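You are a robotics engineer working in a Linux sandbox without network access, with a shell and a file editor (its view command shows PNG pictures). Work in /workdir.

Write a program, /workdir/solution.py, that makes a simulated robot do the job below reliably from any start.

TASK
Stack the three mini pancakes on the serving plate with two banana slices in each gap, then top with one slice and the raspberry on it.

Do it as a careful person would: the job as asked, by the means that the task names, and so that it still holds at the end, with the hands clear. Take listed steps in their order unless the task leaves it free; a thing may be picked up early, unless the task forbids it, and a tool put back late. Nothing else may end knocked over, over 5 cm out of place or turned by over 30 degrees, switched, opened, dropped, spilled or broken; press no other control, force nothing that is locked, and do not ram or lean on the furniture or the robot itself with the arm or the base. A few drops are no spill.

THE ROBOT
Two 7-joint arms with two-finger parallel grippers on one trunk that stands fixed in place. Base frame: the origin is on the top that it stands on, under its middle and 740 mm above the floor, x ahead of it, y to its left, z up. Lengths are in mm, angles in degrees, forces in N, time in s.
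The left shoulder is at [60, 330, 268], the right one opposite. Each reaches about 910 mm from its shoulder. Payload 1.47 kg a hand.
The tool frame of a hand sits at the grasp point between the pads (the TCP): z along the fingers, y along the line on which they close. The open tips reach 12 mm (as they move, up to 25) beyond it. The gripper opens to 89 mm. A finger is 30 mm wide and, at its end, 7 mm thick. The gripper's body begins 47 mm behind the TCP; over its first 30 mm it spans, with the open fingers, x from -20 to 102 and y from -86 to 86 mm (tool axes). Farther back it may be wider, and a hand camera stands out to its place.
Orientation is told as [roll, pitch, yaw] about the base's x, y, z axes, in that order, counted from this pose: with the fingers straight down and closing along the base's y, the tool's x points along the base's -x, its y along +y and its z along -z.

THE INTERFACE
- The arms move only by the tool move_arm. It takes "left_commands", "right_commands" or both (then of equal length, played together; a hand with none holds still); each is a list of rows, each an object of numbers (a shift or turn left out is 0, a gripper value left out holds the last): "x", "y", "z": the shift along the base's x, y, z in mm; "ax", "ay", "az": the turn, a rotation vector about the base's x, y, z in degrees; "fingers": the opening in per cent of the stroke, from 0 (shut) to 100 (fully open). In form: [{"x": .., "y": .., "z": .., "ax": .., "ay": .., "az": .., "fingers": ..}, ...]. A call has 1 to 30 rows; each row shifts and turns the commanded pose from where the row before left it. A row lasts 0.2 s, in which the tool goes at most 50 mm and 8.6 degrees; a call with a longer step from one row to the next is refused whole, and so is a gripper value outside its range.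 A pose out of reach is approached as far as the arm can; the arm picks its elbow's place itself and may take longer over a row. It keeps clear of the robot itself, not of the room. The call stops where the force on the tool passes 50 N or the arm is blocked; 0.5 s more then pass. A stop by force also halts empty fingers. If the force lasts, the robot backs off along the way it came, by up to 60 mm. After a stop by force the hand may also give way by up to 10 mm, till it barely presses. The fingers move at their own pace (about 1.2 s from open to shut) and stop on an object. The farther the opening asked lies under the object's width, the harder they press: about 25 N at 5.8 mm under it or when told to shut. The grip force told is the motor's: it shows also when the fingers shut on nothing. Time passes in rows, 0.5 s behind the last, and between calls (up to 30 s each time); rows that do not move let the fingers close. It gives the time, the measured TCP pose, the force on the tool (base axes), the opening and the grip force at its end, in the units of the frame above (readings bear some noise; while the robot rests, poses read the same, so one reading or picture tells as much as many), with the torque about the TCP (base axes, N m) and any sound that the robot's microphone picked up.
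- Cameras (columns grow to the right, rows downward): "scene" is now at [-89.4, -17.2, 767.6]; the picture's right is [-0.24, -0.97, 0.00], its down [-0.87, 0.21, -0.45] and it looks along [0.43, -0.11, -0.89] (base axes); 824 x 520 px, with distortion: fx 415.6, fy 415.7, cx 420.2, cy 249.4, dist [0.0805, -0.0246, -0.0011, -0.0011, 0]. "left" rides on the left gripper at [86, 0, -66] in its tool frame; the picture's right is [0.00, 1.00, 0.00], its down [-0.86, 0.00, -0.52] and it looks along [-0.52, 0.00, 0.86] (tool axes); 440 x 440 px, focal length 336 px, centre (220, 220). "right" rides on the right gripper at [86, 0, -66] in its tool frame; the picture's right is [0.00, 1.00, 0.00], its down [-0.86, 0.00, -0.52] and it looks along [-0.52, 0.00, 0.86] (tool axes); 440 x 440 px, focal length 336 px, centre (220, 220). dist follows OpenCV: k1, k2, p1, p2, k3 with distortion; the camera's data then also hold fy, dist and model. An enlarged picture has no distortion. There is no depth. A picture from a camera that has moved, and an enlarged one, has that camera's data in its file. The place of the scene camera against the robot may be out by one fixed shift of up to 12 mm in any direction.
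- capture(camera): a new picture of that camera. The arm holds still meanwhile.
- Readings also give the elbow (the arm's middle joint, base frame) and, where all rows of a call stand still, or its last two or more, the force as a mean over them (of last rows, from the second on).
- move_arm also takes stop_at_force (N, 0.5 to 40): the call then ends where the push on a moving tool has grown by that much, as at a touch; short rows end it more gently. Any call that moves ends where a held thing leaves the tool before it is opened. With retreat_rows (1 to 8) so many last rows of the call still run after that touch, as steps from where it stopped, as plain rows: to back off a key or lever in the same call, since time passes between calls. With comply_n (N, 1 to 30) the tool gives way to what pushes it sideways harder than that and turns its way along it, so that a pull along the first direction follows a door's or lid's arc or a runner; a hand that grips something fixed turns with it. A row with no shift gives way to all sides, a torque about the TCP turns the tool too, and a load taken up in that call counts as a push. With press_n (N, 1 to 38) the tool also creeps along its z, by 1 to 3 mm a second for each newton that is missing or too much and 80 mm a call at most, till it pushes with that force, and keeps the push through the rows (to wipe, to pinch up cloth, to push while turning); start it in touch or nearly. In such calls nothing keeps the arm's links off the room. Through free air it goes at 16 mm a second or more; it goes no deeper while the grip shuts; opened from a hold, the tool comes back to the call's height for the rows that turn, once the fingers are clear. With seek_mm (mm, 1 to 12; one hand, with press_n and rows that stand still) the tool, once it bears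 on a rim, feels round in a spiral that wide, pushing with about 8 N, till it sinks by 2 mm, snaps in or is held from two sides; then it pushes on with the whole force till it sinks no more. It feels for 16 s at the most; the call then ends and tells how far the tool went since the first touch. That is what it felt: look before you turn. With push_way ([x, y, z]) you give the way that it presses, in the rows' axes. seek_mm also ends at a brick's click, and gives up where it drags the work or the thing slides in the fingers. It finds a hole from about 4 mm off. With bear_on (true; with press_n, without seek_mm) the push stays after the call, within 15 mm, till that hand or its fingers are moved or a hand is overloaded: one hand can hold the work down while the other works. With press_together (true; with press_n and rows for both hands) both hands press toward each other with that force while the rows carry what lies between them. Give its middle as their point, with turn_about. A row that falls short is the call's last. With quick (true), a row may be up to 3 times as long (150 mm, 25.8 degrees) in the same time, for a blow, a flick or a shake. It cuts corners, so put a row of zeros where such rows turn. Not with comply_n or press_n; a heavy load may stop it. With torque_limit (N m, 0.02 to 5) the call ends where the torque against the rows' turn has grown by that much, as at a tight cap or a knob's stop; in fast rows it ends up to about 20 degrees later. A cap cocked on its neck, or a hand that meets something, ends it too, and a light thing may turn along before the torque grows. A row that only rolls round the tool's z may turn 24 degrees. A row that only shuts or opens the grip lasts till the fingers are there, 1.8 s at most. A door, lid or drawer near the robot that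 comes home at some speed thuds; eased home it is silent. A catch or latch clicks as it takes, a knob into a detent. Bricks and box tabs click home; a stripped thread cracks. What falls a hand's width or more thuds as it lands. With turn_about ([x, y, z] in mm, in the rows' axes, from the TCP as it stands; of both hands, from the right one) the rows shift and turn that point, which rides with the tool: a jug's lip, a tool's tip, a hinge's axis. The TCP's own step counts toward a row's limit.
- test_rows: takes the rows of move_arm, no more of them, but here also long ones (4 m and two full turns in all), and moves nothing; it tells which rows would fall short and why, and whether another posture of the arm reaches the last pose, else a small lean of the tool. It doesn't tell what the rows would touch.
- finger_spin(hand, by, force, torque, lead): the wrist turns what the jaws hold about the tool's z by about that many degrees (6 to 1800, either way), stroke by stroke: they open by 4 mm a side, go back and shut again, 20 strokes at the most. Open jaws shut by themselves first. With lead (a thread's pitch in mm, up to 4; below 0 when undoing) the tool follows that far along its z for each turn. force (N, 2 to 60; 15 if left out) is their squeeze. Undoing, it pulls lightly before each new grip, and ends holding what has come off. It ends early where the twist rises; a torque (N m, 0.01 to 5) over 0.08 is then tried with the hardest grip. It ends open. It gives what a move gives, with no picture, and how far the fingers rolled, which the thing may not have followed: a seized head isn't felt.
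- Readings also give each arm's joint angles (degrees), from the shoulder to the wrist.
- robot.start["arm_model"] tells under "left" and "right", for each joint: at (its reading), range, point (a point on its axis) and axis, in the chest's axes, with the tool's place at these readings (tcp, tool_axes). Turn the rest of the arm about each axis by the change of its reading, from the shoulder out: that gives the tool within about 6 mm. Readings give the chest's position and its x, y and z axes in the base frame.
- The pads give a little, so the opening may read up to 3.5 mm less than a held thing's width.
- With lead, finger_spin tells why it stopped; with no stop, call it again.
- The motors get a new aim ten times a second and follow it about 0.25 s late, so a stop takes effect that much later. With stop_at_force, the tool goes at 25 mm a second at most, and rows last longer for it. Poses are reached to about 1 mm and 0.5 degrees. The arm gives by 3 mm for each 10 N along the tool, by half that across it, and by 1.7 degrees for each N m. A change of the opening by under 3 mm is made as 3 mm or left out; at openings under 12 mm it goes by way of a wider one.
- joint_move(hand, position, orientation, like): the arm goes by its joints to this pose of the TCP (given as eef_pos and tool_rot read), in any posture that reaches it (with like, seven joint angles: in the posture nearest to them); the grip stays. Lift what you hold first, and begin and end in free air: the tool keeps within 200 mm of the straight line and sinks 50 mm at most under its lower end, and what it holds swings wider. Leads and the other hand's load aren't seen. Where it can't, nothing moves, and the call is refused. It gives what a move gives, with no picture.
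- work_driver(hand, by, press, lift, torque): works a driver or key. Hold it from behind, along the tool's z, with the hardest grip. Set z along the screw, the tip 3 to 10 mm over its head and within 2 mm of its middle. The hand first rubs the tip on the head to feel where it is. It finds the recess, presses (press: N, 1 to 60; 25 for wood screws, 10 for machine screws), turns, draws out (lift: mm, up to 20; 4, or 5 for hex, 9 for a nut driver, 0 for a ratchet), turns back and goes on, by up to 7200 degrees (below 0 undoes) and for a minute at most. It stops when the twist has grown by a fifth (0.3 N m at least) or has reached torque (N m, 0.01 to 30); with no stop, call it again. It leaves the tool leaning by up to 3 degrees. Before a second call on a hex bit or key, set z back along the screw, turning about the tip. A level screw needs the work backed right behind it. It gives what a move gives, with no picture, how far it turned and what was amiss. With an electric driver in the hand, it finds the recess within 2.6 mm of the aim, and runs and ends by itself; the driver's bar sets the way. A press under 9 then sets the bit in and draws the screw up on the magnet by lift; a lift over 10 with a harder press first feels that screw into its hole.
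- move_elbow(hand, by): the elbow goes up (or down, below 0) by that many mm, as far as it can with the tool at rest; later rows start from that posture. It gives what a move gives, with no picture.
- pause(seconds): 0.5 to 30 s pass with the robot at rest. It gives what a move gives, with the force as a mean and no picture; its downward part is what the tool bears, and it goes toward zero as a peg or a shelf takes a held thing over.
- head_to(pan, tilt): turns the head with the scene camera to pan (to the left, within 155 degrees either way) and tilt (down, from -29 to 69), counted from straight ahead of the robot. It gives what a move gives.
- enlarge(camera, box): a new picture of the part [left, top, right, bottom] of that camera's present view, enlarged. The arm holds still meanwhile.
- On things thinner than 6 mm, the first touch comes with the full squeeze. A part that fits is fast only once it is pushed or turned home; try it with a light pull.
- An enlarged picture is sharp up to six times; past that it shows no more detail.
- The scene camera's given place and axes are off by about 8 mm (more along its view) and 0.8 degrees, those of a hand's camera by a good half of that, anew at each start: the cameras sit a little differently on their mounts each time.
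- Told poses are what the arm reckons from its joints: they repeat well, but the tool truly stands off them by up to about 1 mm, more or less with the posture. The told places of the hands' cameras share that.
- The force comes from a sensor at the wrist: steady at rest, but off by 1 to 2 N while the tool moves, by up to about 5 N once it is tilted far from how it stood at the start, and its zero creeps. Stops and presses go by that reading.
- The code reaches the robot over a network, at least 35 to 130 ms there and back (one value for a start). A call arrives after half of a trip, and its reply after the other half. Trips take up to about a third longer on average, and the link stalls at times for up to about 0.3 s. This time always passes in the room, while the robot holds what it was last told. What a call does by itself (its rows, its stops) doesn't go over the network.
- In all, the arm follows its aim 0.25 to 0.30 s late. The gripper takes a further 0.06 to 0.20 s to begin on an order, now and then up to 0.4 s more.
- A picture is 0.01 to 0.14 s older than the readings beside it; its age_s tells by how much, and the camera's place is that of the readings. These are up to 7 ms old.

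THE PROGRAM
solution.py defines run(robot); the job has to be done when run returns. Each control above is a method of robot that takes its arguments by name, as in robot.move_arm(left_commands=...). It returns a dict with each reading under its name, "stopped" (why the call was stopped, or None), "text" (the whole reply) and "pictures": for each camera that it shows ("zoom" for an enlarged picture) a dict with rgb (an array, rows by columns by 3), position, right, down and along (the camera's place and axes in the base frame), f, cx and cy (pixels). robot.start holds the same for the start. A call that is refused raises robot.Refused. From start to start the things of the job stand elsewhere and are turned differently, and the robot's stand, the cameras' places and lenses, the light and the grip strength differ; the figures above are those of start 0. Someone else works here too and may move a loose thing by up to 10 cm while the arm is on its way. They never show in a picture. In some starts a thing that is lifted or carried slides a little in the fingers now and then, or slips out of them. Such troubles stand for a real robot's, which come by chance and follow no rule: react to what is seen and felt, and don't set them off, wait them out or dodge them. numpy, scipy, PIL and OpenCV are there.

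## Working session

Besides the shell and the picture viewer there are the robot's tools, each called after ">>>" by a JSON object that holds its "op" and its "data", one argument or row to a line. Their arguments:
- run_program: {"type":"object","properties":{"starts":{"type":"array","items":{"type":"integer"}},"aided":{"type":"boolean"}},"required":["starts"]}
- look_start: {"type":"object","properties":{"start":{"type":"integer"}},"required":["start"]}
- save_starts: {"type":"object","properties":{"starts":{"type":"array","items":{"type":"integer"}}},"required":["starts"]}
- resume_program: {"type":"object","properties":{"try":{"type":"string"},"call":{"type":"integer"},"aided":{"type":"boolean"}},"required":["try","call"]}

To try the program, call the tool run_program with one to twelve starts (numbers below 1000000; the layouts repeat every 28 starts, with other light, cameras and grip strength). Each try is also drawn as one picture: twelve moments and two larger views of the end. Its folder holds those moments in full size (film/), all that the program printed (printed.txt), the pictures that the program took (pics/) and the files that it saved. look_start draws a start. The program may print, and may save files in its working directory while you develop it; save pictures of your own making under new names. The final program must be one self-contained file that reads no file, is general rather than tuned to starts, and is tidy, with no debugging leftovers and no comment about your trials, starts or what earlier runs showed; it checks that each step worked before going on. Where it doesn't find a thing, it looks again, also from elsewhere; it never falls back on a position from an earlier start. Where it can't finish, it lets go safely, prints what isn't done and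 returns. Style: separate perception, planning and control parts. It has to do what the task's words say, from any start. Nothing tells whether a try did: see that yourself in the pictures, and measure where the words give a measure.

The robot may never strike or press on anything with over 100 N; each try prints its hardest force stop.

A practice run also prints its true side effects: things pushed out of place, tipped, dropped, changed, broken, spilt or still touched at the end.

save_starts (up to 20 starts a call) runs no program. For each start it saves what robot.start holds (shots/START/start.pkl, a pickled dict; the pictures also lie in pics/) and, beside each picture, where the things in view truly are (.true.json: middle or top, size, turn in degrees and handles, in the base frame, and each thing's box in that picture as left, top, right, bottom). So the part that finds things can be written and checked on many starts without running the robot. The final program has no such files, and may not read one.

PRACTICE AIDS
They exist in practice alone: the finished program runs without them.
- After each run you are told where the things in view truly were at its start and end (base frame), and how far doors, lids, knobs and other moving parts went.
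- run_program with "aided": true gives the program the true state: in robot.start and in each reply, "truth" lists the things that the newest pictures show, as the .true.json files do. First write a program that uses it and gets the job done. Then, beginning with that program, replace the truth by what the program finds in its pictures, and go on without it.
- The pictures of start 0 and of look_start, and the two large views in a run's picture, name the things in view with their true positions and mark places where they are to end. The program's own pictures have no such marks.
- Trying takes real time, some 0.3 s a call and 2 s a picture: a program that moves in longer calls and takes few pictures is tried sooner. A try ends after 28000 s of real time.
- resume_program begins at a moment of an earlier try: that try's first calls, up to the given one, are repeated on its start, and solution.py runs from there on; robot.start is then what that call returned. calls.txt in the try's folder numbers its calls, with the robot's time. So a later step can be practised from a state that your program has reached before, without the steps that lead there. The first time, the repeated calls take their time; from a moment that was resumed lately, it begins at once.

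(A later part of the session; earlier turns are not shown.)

```bash
cd /workdir && ls && ls dev runs && cat dev/p0_head.py dev/p2_plan.py
```

```text
dev
pics
runs
shots
solution.py
start0
view
dev:
exp_grip.py
explib.py
mont.py
p0_head.py
p2_plan.py
p3_ctrl.py
stub_job.py

runs:
003_start1
004_start1
005_start0
005_start1
006_start0
006_start1
007_start0
008_start0
008_start13
008_start8
009_start0
009_start10
009_start20
009_start8
010_start0
010_start20
010_start8
"""Stacks three mini pancakes with banana slices between them and a raspberry on top.

Lengths are in mm, angles in degrees, forces in N; places are in the robot's base frame.
Parts: the things and the hand's geometry, perception, planning, control, the job.
"""
from dataclasses import dataclass, field, replace
from itertools import product

import cv2
import numpy as np
from scipy import ndimage
from scipy.optimize import least_squares
from scipy.spatial.transform import Rotation

UP = np.array([0.0, 0.0, 1.0])


# ======================================================================================
# The things and the hand's geometry
# ======================================================================================

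@dataclass(frozen=True)
class Kind:
    """A sort of round thing. `squeeze` is the opening at which the fingers hold it lightly."""
    name: str
    radius: float
    height: float
    squeeze: float = 0.0


PANCAKE = Kind("pancake", 29.0, 11.0, 52.0)
SLICE = Kind("banana slice", 13.3, 10.0, 23.5)
BERRY = Kind("raspberry", 10.2, 18.0, 18.0)
PLATE = Kind("plate", 85.0, 14.0)
RECIPE = [(PANCAKE, 1), (SLICE, 2), (PANCAKE, 1), (SLICE, 2), (PANCAKE, 1), (SLICE, 1), (BERRY, 1)]

BOARD_HALF = np.array([120.0, 430.0])
BOARD_TOP = 14.0
PLATE_FLOOR = 5.0           # the plate's well, above its foot
CARD_GAP = 20.0             # the recipe card's foot stands at least this far behind the board
CARD_SLOPE = 0.7            # and the card leans back by this much per mm of height

STROKE = 89.0
FINGER_HALF = 15.0


@dataclass(eq=False)
class Thing:
    kind: Kind
    centre: np.ndarray
    normal: np.ndarray = field(default_factory=UP.copy)

    @property
    def lean(self):
        return np.degrees(np.arccos(np.clip(self.normal[2], -1, 1)))

    @property
    def half_height(self):
        lean = np.radians(self.lean)
        return self.kind.height / 2 * abs(np.cos(lean)) + self.kind.radius * np.sin(lean)

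    @property
    def top(self):
        return self.centre[2] + self.half_height

    @property
    def bottom(self):
        return self.centre[2] - self.half_height


def lying(kind, place, support):
    """A thing of this kind that lies flat at `place` on a support of that height."""
    return Thing(kind, np.array([place[0], place[1], support + kind.height / 2]))


@dataclass
class Board:
    centre: np.ndarray
    turn: float

    def local(self, points):
        offset = np.asarray(points)[..., :2] - self.centre
        return np.stack([offset @ heading(self.turn)[:2], offset @ heading(self.turn + 90)[:2]], -1)

    def outside(self, points):
        """How far the points lie outside the board's outline (below 0: inside)."""
        over = np.abs(self.local(points)) - BOARD_HALF
        return np.linalg.norm(np.maximum(over, 0), axis=-1) + np.minimum(over.max(-1), 0)


@dataclass(frozen=True, eq=False)
class Pose:
    """A tool pose with a level closing line. The camera's side points to `azimuth`;
    a `tilt` above 0 leans the wrist to that side."""
    place: np.ndarray
    azimuth: float
    tilt: float = 0.0

    @property
    def axes(self):
        out, tilt = heading(self.azimuth), np.radians(self.tilt)
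        x = out * np.cos(tilt) - UP * np.sin(tilt)
        z = -out * np.sin(tilt) - UP * np.cos(tilt)
        return np.column_stack([x, heading(self.azimuth - 90), z])

    def shifted(self, shift):
        return replace(self, place=self.place + shift)


def heading(angle):
    return np.array([np.cos(np.radians(angle)), np.sin(np.radians(angle)), 0.0])


def bearing(vector):
    return np.degrees(np.arctan2(vector[1], vector[0]))


def wrap(angle):
    return (angle + 180.0) % 360.0 - 180.0


def unit(vector):
    return vector / np.linalg.norm(vector, axis=-1, keepdims=True)


def apart(a, b):
    """The level distance between two places."""
    return float(np.hypot(a[0] - b[0], a[1] - b[1]))


def tip_reach(opening):
    """How far the finger tips stand beyond the TCP; they ride on links 55 mm long."""
    return np.sqrt(55.0 ** 2 - (opening / 2 - 9.0) ** 2) - 29.9


def finger_points(opening):
    """Points on the outline of both fingers' ends, in the tool frame."""
    tip, half = tip_reach(opening), opening / 2
    return np.array([(x, side * (half + out), tip - back)
                     for side in (-1, 1) for x in np.linspace(-FINGER_HALF, FINGER_HALF, 5)
                     for out, back in ((0, 0), (7, 0), (0, 12), (9, 12))])


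def hand_points(opening):
    """Points on the outline of the rest of the hand and the wrist, in the tool frame."""
    tip, half = tip_reach(opening), opening / 2
    links = [(x, side * (half + out), tip - back) for side in (-1, 1) for x in (-17, 17)
             for out, back in ((14, 25), (26, 42), (42, 60))]
    camera = [(x, y, -47) for x in (40, 70, 102) for y in (-16, 16)]
    body = [(radius * np.cos(a), radius * np.sin(a), z) for a in np.arange(8) * np.pi / 4
            for radius, z in ((28, -47), (55, -100), (60, -170), (75, -250))]
    return np.array(links + camera + body)


# ======================================================================================
# Planning
# ======================================================================================

TIP_GAP = 1.5               # the finger tips stay this far above the underside of what they take
SET_GAP = 0.6               # a thing is let go this far above its support
HOVER = 32.0                # height of the last look above a grasp or a place
TRAVEL_HEIGHT = 165.0       # an empty hand clears the finished stack at this height
PAIR_SPACING = 29.0         # between the middles of the two slices of a gap
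WRIST_LENGTH = 247.0


@dataclass
class Scene:
    """What is known of the room."""
    board: Board
    plate: Thing
    loose: list
    layers: list = field(default_factory=list)

    @property
    def stacked(self):
        return [thing for layer in self.layers for thing in layer]

    @property
    def floor(self):
        return self.plate.bottom + PLATE_FLOOR

    def level(self, layer):
        """The height on which that layer of the recipe rests."""
        return self.floor + sum(kind.height for kind, _ in RECIPE[:layer])

    def ground(self, points):
        """The height of the table, the board or the plate's dish under the points."""
        height = np.where(self.board.outside(points) < 0, BOARD_TOP, 0.0)
        radius = np.linalg.norm(np.asarray(points)[..., :2] - self.plate.centre[:2], axis=-1)
        dish = np.interp(radius, [55, PLATE.radius], [self.floor, self.plate.top])
        return np.where(radius < PLATE.radius, dish, height)

    def clearance(self, points, but=(), level=None):
        """The least distance from the points to anything but the given things.
        What ends below `level` is left out, as it carries the thing worked on."""
        level = -1.0 if level is None else level + 2.0
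        gaps = []
        if level < 0:
            gaps.append(points[:, 2])
        if level < BOARD_TOP:
            gaps.append(np.maximum(self.board.outside(points), points[:, 2] - BOARD_TOP))
        behind = self.board.local(points)[:, 0] - BOARD_HALF[0] - CARD_GAP
        gaps.append((points[:, 2] * CARD_SLOPE - behind) * 0.8)
        for thing in [self.plate] + self.loose + self.stacked:
            if thing in but or thing.top < level:
                continue
            radius = np.linalg.norm(points[:, :2] - thing.centre[:2], axis=1)
            over = points[:, 2] - (self.ground(points) if thing is self.plate else thing.top)
            if thing is self.plate and level > self.floor:
                over = np.where(radius < 55, np.inf, over)
            gaps.append(np.maximum(radius - thing.kind.radius, over))
        return min(gap.min() for gap in gaps)


@dataclass
class Transfer:
    """How one arm takes a thing and where it sets it down."""
    arm: object
    pick: Pose
    place: Pose
    cost: float = 0.0


def approach_opening(kind):
    return 2 * kind.radius + 14.0


def grasp_pose(thing, azimuth, tilt):
    """The pose in which the pads hold the thing across its middle, with their lowest corner
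    just above its underside."""
    axes = Pose(thing.centre, azimuth, tilt).axes
    across = unit(np.cross(thing.normal, axes[:, 1]))
    across = across if across @ axes[:, 0] - across @ axes[:, 2] * np.sign(-axes[:, 0] @ thing.normal) > 0 else -across
    slant = np.degrees(np.arctan2(-axes[:, 0] @ thing.normal, -axes[:, 2] @ thing.normal))
    side, share = (1.0 if slant >= 0 else -1.0), 1 - abs(slant) / 45
    corner = (thing.centre + thing.normal * (TIP_GAP - thing.kind.height / 2)
              + across * side * max(FINGER_HALF * share * abs(share), -7.0))
    tip = corner - axes[:, 0] * side * FINGER_HALF
    return Pose(tip - axes[:, 2] * tip_reach(thing.kind.squeeze), azimuth, tilt)


def in_hand(thing, pose):
    """The thing as seen from the tool frame."""
    return Thing(thing.kind, pose.axes.T @ (thing.centre - pose.place), pose.axes.T @ thing.normal)


def carried(held, pose):
    """Where a held thing is when the tool has that pose."""
    return Thing(held.kind, pose.place + pose.axes @ held.centre, pose.axes @ held.normal)


def setting_pose(held, target, azimuth, tilt):
    """The pose that brings a held thing just above the target's support, the fingers clear."""
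    pose = Pose(np.zeros(3), azimuth, tilt)
    thing = carried(held, pose)
    tips = (finger_points(held.kind.squeeze) @ pose.axes.T)[:, 2].min()
    height = target.bottom + SET_GAP - min(thing.bottom, tips - 1.0)
    return pose.shifted(np.append(target.centre[:2] - thing.centre[:2], height))


def crowding(scene, pose, thing, opening, level):
    """The cost of how near the hand comes to other things; infinite where it would touch."""
    fingers = np.vstack([finger_points(opening), finger_points(thing.kind.squeeze)]) @ pose.axes.T + pose.place
    hand = hand_points(opening) @ pose.axes.T + pose.place
    near = scene.clearance(fingers, [thing], level)
    wide = scene.clearance(hand, [thing])
    if near < 1.0 or wide < 5.0 or fingers[:, 2].min() < 1.0:
        return np.inf
    return 12.0 / min(near, 12.0) - 1.0 + 50.0 / min(wide, 25.0) - 2.0


def strain(base, pose):
    """The cost of how awkward a pose is for the arm that stands at `base`."""
    twist = abs(wrap(pose.azimuth - bearing(pose.place[:2] - base)))
    wrist = apart(pose.place - pose.axes[:, 2] * WRIST_LENGTH, base)
    if twist > 140 or not 150 < wrist < 715:
        return np.inf
    return (twist / 90) ** 2 + (max(215 - wrist, 0) / 25) ** 2 + (max(wrist - 560, 0) / 70) ** 2


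def pick_options(scene, base, thing):
    """The ways to take the thing, as (cost, pose), cheapest first."""
    if thing.lean > 0:
        downhill = bearing(thing.normal)
        ways = [(azimuth, tilt) for azimuth in (downhill, downhill + 180) for tilt in range(-30, 31, 10)]
    else:
        outward = bearing(thing.centre[:2] - base)
        ways = product(outward + np.arange(-135, 136, 15), (0, 10, 20))
    options = []
    for azimuth, tilt in ways:
        pose = grasp_pose(thing, azimuth, tilt)
        slant = np.degrees(np.arccos(np.clip(-pose.axes[:, 2] @ thing.normal, -1, 1)))
        cost = strain(base, pose) + slant / 10
        if np.isfinite(cost):
            level = BOARD_TOP if thing.lean > 0 else thing.bottom
            cost += crowding(scene, pose, thing, approach_opening(thing.kind), level)
        if np.isfinite(cost):
            options.append((cost, pose))
    return sorted(options, key=lambda option: option[0])


def place_options(scene, base, held, target):
    """The ways to set a held thing down at the target, as (cost, pose), cheapest first."""
    level_tilt = np.degrees(np.arctan2(-held.normal[0], -held.normal[2]))
    tilt = float(np.clip(level_tilt, -45, 22))
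    rest = abs(level_tilt - tilt)
    if rest > 45:
        return []
    options = []
    for azimuth in bearing(target.centre[:2] - base) + np.arange(-135, 136, 15):
        pose = setting_pose(held, target, azimuth, tilt)
        cost = strain(base, pose) + rest / 10
        if np.isfinite(cost):
            cost += crowding(scene, pose, target, 2 * held.kind.radius + 8, target.bottom)
        if np.isfinite(cost):
            options.append((cost, pose))
    return sorted(options, key=lambda option: option[0])


def transfers(scene, arms, thing, target):
    """The ways for any of the arms to bring the thing to the target, cheapest first."""
    found = []
    for arm in arms:
        placings = {}
        for cost, pick in pick_options(scene, arm.base, thing)[:12]:
            held = in_hand(thing, pick)
            key = round(held.normal[0], 2)
            if key not in placings:
                placings[key] = place_options(scene, arm.base, held, target)[:2]
            found += [Transfer(arm, pick, place, cost + more) for more, place in placings[key]]
    return sorted(found, key=lambda transfer: transfer.cost)


def free_spot(scene, thing, bases):
    """A clear place on the board near the thing, in easy reach of the arm next to it."""
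    base = min(bases, key=lambda b: apart(b, thing.centre))
    others = [other for other in scene.loose + [scene.plate] if other is not thing]

    def cost(place):
        room = min(apart(place, other.centre) - other.kind.radius for other in others) - thing.kind.radius
        return (apart(place, thing.centre) + 8 * max(45 - room, 0)
                + 3 * max(260 - apart(place, base), 0) + 3 * max(apart(place, base) - 480, 0))

    board = scene.board
    places = [board.centre + heading(board.turn)[:2] * a + heading(board.turn + 90)[:2] * b
              for a in np.linspace(-1, 1, 9) * (BOARD_HALF[0] - 55)
              for b in np.linspace(-1, 1, 39) * (BOARD_HALF[1] - 55)]
    return lying(thing.kind, min(places, key=cost), BOARD_TOP)


def next_target(scene, pair_direction):
    """Where the next thing of the recipe belongs, or None when the stack is complete."""
    layers = scene.layers
    unfinished = bool(layers) and len(layers[-1]) < RECIPE[len(layers) - 1][1]
    index = len(layers) - unfinished
    if index == len(RECIPE):
        return None
    kind, count = RECIPE[index]
    place = np.mean([thing.centre for thing in layers[index - 1]], 0) if index else scene.plate.centre
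    if kind is PANCAKE and index:
        place = (place + layers[index - 2][0].centre) / 2
    if unfinished:
        first = layers[-1][0].centre
        place = first + heading(bearing(place - first)) * PAIR_SPACING
    elif count == 2:
        place = place + heading(pair_direction) * PAIR_SPACING / 2
    return lying(kind, place, scene.level(index))


def viewing_pose(pose, held):
    """A pose above a placing pose from which the camera sees past the held thing."""
    return pose.shifted(UP * (HOVER + 10) - heading(pose.azimuth) * (held.kind.radius + 22))


def route(base, start, goal, twist, step):
    """Poses from start to goal: straight, but bent round the arm's foot, rising early and
    sinking late. `twist` is the hand's turn against the arm at the start."""
    length = apart(start.place, goal.place)
    goal_twist = wrap(goal.azimuth - bearing(goal.place[:2] - base))
    keep_off = [min(apart(pose.place, base), 260.0) for pose in (start, goal)]
    rise = goal.place[2] - start.place[2]
    ramp = max(1 - 100 / max(length, 1.0), 0.4) if length > 20 else 1.0

    def pose_at(share):
        offset = start.place[:2] + share * (goal.place[:2] - start.place[:2]) - base
        if length > 20:
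            offset = unit(offset) * max(np.linalg.norm(offset), np.interp(share, [0, 1], keep_off))
        height = np.interp(share, [0, ramp] if rise > 0 else [1 - ramp, 1], [0, rise])
        return Pose(np.append(base + offset, start.place[2] + height),
                    bearing(offset) + twist + share * (goal_twist - twist),
                    start.tilt + share * (goal.tilt - start.tilt))

    shares = np.linspace(0, 1, 61)
    poses = [pose_at(share) for share in shares]
    effort = np.cumsum([0] + [max(np.linalg.norm(b.place - a.place) / step,
                                  np.hypot(wrap(b.azimuth - a.azimuth), b.tilt - a.tilt) / 7.5)
                              for a, b in zip(poses, poses[1:])])
    marks = np.linspace(0, effort[-1], max(int(np.ceil(effort[-1])), 1) + 1)[1:-1]
    return [pose_at(share) for share in np.interp(marks, effort, shares)] + [goal]
```

```bash
cd /workdir && cat dev/p3_ctrl.py dev/stub_job.py dev/exp_grip.py
```

```text
# ======================================================================================
# Control
# ======================================================================================

GRIP_FORCE = (1.8, 4.5)     # firm enough to carry, well under what dents soft food
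TOUCH_FORCE = 2.5
TOOL_AT_ZERO = np.diag([-1.0, 1.0, -1.0])


class Setback(Exception):
    """A step didn't work out; the job looks again and goes on."""


class Arm:
    """One arm with its gripper and its camera."""

    def __init__(self, robot, side):
        self.robot, self.side = robot, side
        model = robot.start["arm_model"][side]
        self.base = np.array(model["point"][0][:2], float)
        self.roll_sign = np.sign(model["axis"][-1][2])
        self.outward = np.sign(self.base[1])
        self.reading = robot.start
        self.mount = Mount()

    def read(self, name):
        return self.reading[f"{self.side}_{name}"]

    @property
    def axes(self):
        return Rotation.from_euler("xyz", self.read("tool_rot"), degrees=True).as_matrix() @ TOOL_AT_ZERO

    @property
    def pose(self):
        axes = self.axes
        return Pose(np.array(self.read("eef_pos"), float), bearing(axes[:, 1]) + 90,
                    np.degrees(np.arctan2(-axes[2, 0], -axes[2, 2])))

    @property
    def twist(self):
        """The hand's turn against the arm, on the side to which the last joint is wound."""
        wound = self.roll_sign * self.read("joint angles")[-1]
        return wound + wrap(self.pose.azimuth - bearing(self.pose.place[:2] - self.base) - wound)

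    @property
    def rest(self):
        return Pose(np.append(self.base, 260.0) + heading(50 * self.outward) * 310, 50 * self.outward)

    def rows(self, poses):
        rows, place, axes = [], self.pose.place, self.axes
        for pose in poses:
            turn = np.degrees(Rotation.from_matrix(pose.axes @ axes.T).as_rotvec())
            rows.append(dict(zip(("x", "y", "z", "ax", "ay", "az"), map(float, (*(pose.place - place), *turn)))))
            place, axes = pose.place, pose.axes
        return rows

    def send(self, rows, **options):
        """Plays the rows; gives the reason why they were stopped, or None."""
        for first in range(0, len(rows), 30):
            self.reading = self.robot.move_arm(**{f"{self.side}_commands": rows[first:first + 30]}, **options)
            if self.reading["stopped"]:
                return self.reading["stopped"]
        return None

    def path(self, goals, step):
        poses, start, twist = [], self.pose, self.twist
        for goal in goals:
            poses += route(self.base, start, goal, twist, step)
            start, twist = goal, wrap(goal.azimuth - bearing(goal.place[:2] - self.base))
        return poses

    def reaches(self, goals):
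        """Whether the arm could go through these poses from where it is."""
        poses, start, twist = [], self.pose, self.twist
        for goal in goals:
            leg = route(self.base, start, goal, twist, 50.0)
            poses += leg[::-1][::int(np.ceil(len(leg) / 5))][::-1]
            start, twist = goal, wrap(goal.azimuth - bearing(goal.place[:2] - self.base))
        if len(poses) > 30:
            poses = poses[::-1][::2][::-1]
        reply = self.robot.test_rows(**{f"{self.side}_commands": self.rows(poses)})
        return "fall short" not in reply["text"]

    def move(self, *goals, step=45.0, opening=None):
        """Goes through the poses in free air."""
        rows = self.rows(self.path(goals, step))
        if opening is not None:
            rows[0]["fingers"] = 100.0 * min(opening / STROKE, 1.0)
        stopped = self.send(rows)
        miss = np.linalg.norm(self.pose.place - goals[-1].place)
        if stopped or miss > 6.0:
            raise Setback(f"the {self.side} arm didn't arrive ({stopped or f'{miss:.0f} mm short'})")

    def settle(self, goal):
        """Goes to a pose nearby, and corrects what is left."""
        for _ in range(3):
            self.move(goal, step=15.0)
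            if np.linalg.norm(self.pose.place - goal.place) < 0.6:
                break

    def lower(self, goal):
        """Goes slowly to the pose, as far as it can without pressing; gives the way left."""
        self.send(self.rows(self.path([goal], 2.0)), stop_at_force=TOUCH_FORCE)
        return float(np.linalg.norm(self.pose.place - goal.place))

    def set_opening(self, opening):
        rows = [{"fingers": 100.0 * float(np.clip(opening / STROKE, 0.0, 1.0))}, {}, {}]
        for _ in range(2):
            if not self.send(rows):
                break

    def grip(self, kind):
        """Closes on a thing by feel; tells whether it is held."""
        opening = kind.squeeze + 3.2
        for _ in range(4):
            self.set_opening(opening)
            if self.read("finger_force") >= GRIP_FORCE[0]:
                return True
            opening -= 3.2
        return False

    def holds(self):
        return self.read("finger_force") > 0.7

    def look(self):
        self.shot = self.robot.capture(camera=self.side)
        return View(self.shot["pictures"][self.side], self.pose.place, self.axes, self.read("opening"), self.mount)

import pickle
class Mount: pass
LOG=[]
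CUR={}
class View:
    def __init__(s,pic,place,axes,opening,mount):
        LOG.append(dict(pic=pic,place=place,axes=axes,opening=opening,truth=CUR['arm'].shot['truth'],side=CUR['arm'].side,tag=CUR['tag'],item=CUR.get('item')))
KN={'mini pancake':PANCAKE,'banana slice':SLICE,'raspberry':BERRY,'serving plate':PLATE}
_F=open('log.txt','w')
def print(*a):
    _F.write(' '.join(map(str,a))+'\n'); _F.flush()
def run(robot):
    try: job(robot)
    finally: pickle.dump(LOG,open('log.pkl','wb'))
def job(robot):
    arms=[Arm(robot,s) for s in('left','right')]
    def look(arm,tag,item=None):
        CUR.update(arm=arm,tag=tag,item=None if item is None else (item.kind.name,item.centre.copy(),item.normal.copy())); arm.look(); return arm.shot['truth']
    def thing(t,board):
        th=Thing(KN[t['name']],np.array(t['centre'],float))
        if t['tilt']>8 and th.kind is not BERRY:
            a=min(t['tilt'],180-t['tilt'])
            l=board.local(th.centre); o=np.abs(l)-BOARD_HALF; k=np.argmax(o)
            d=heading(board.turn+90*k)*np.sign(l[k]); th.normal=d*np.sin(np.radians(a))+UP*np.cos(np.radians(a))
            if a<8: th.normal=UP.copy()
        if th.lean==0 and th.kind is not PLATE: th.centre[2]=max(t['foot_top_z'][0],0)+th.kind.height/2
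        if th.kind is BERRY and t['tilt']>20: th.centre[2]=t['centre'][2]+0.5
        return th
    seen=[]
    for arm in arms:
        p=arm.pose
        arm.move(p.shifted([min(330-p.place[0],0),0,max(300-p.place[2],0)]))
        for y in (160,480):
            arm.move(Pose(np.array([330.,y*arm.outward,320]),0,-15))
            seen+=look(arm,'survey')
        arm.move(arm.rest)
    b=[t for t in seen if t['name']=='plating board'][0]; board=Board(np.array(b['centre'][:2]),b['yaw']+90)
    U={(t['name'],*t['centre']):t for t in seen if t['name'] in KN}
    T=[thing(t,board) for t in U.values()]
    scene=Scene(board,[t for t in T if t.kind is PLATE][0],[t for t in T if t.kind is not PLATE])
    print(len(scene.loose))
    def update(th,truth,tag):
        c=[thing(t,board) for t in truth if KN.get(t['name']) is th.kind]
        others=[o for o in scene.loose+scene.stacked if o is not th]
        c=[x for x in c if not any(np.linalg.norm(x.centre-o.centre)<5 for o in others)] or c
        n=min(c,key=lambda x:np.linalg.norm(x.centre-th.centre)); d=np.linalg.norm(n.centre-th.centre)
        if d>2: print('  MOVED',tag,th.kind.name,th.centre,n.centre,n.lean)
        th.centre,th.normal=n.centre,n.normal
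        return d
    fruit=np.mean([t.centre for t in scene.loose if t.kind is SLICE],0)
    pd=bearing(scene.plate.centre[:2]-min((a.base for a in arms),key=lambda b:apart(b,fruit)))
    active=None
    for attempt in range(16):
        target=next_target(scene,pd)
        if target is None: break
        th=min((t for t in scene.loose if t.kind is target.kind),key=lambda t:apart(t.centre,target.centre))
        stage=th.lean>0
        if stage: target=free_spot(scene,th,[a.base for a in arms])
        import time; t0=time.process_time()
        opts=transfers(scene,arms,th,target)
        print(attempt,th.kind.name,th.centre,round(th.lean),'->',target.centre.round(1),len(opts),round(time.process_time()-t0,2))
        tr=None
        for o in opts[:12]:
            if active is not None and active is not o.arm:
                active.move(active.rest); active=None
            held=in_hand(th,o.pick)
            if o.arm.reaches([o.pick.shifted(UP*100),o.pick,o.pick.shifted(UP*40),viewing_pose(o.place,held),o.place]): tr=o; break
            print('   unreachable',o.arm.side,o.pick,o.place)
        if tr is None: print('NO PLAN'); return
        arm=active=tr.arm
        print('  ',arm.side,round(tr.cost,1),'pick',round(tr.pick.azimuth),tr.pick.tilt,'place',round(tr.place.azimuth),round(tr.place.tilt))
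        try:
            hi=tr.pick.shifted(UP*100)
            arm.move(arm.pose.shifted(UP*max(TRAVEL_HEIGHT-arm.pose.place[2],0)),hi.shifted(UP*max(TRAVEL_HEIGHT-hi.place[2],0)),hi,opening=approach_opening(th.kind))
            if update(th,look(arm,'high',th),'high')>5: continue
            if stage:
                arm.move(replace(hi.shifted(UP*-20),azimuth=bearing(hi.place[:2]-arm.base),tilt=10)); look(arm,'side',th); arm.move(hi)
            pick=grasp_pose(th,tr.pick.azimuth,tr.pick.tilt)
            arm.move(pick.shifted(UP*HOVER))
            if update(th,look(arm,'low',th),'low')>5: continue
            arm.settle(pick.shifted(UP*(th.top+6-th.bottom)))
            left=arm.lower(pick)
            print('   lowered',round(left,1),(arm.pose.place-pick.place).round(1),arm.read('force'),arm.reading['stopped'],arm.read('joint angles'))
            if update(th,look(arm,'down',th),'down')>5: arm.move(hi); continue
            ok=arm.grip(th.kind); held=in_hand(th,arm.pose)
            print('   grip',ok,arm.read('opening'),arm.read('finger_force'),arm.read('force'))
            arm.move(pick.shifted(UP*40),step=15)
            def inh(tag):
                tr_=look(arm,tag,carried(held,arm.pose)); e=carried(held,arm.pose)
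                c=min((t for t in tr_ if KN.get(t['name']) is th.kind),key=lambda t:np.linalg.norm(t['centre']-e.centre))
                print('   ',tag,(arm.axes.T@(c['centre']-e.centre)).round(1),'tilt',c['tilt'],'exp',round(e.lean),'ff',arm.read('finger_force'),arm.read('opening'))
            inh('lift')
            place=setting_pose(held,target,tr.place.azimuth,tr.place.tilt)
            arm.move(viewing_pose(place,held),step=30)
            inh('over')
            update(scene.plate,arm.shot['truth'],'plate')
            arm.move(place.shifted(UP*(HOVER+10)),place.shifted(UP*14),step=20)
            arm.settle(place.shifted(UP*14))
            left=arm.lower(place)
            print('   set',round(left,1),(arm.pose.place-place.place).round(1),arm.read('force'),arm.reading['stopped'],arm.read('joint angles'))
            arm.set_opening(2*th.kind.radius+8)
            arm.move(place.shifted(UP*(HOVER+10)),viewing_pose(place,held),step=20)
            th.centre,th.normal=target.centre.copy(),UP.copy()
            tru=look(arm,'after',th)
            update(th,tru,'after'); print('   err',(th.centre-target.centre).round(1),th.lean)
            if not stage and np.linalg.norm(th.centre-target.centre)<8:
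                scene.loose.remove(th)
                L=scene.layers
                if L and len(L[-1])<RECIPE[len(L)-1][1]: L[-1].append(th)
                else: L.append([th])
        except Setback as e:
            print('  SETBACK',e,arm.pose.place,arm.read('finger_force'),arm.reading['text'][-300:])
            arm.set_opening(approach_opening(th.kind))
            arm.move(arm.pose.shifted(UP*60))
            th.centre=arm.pose.place*[1,1,0]+UP*20
            update(th,look(arm,'lost',th),'lost')
    active.move(active.pose.shifted(UP*60)); look(active,'final'); active.move(active.rest)
class Mount: pass
_F=open('log.txt','w')
def print(*a):
    _F.write(' '.join(map(str,a))+'\n'); _F.flush()
def run(robot):
    arm=Arm(robot,'right'); L=Arm(robot,'left')
    L.move(L.pose.shifted([-120,0,40]),L.rest)
    arm.move(Pose(np.array([330.,-400,320]),0,-15))
    tr=robot.capture(camera='right')['truth']
    S=[t for t in tr if t['name']=='banana slice' and t['tilt']==0 and apart(t['centre'],arm.base)>190]
    F=lambda w:{'fingers':w/0.89}
    W=23.2
    strat={str(W):(36,[F(W)]) for W in (24.8,22.2,21.5,20.8)}
    names=list(strat); k0=int(abs(tr[0]['yaw']))
    for i,t in enumerate(S[:4]):
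        K=SLICE
        th=lying(K,t['centre'],14)
        p=grasp_pose(th,bearing(th.centre[:2]-arm.base),0)
        arm.move(p.shifted(UP*100),p.shifted(UP*20),opening=40); 
        tt=min(robot.capture(camera='right')['truth'],key=lambda u:apart(u['centre'],t['centre'])+1000*(u['name']!=t['name'])); th=lying(K,tt['centre'],14); p=grasp_pose(th,p.azimuth,0)
        arm.settle(p.shifted(UP*15))
        for _ in range(3):
            if arm.lower(p)<2: break
            print('early stop',arm.pose.place-p.place,arm.read('force'),arm.reading['stopped'])
        n=names[(i+k0)%4]; w0,rows=strat[n]; out=[]
        for rep in range(12):
            arm.send([F(w0)]); t0=arm.reading['time_s']; o0=arm.read('opening')
            s=arm.send(rows); a=(arm.read('opening'),arm.read('finger_force')); dt=arm.reading['time_s']-t0
            arm.reading=robot.pause(seconds=0.5)
            out.append(f"{a[0]}/{a[1]}>{arm.read('opening')}/{arm.read('finger_force')}[{dt:.1f}{'S' if s else ''}]")
        print(n,' '.join(out))
        arm.set_opening(40)
        arm.move(p.shifted(UP*100))
```

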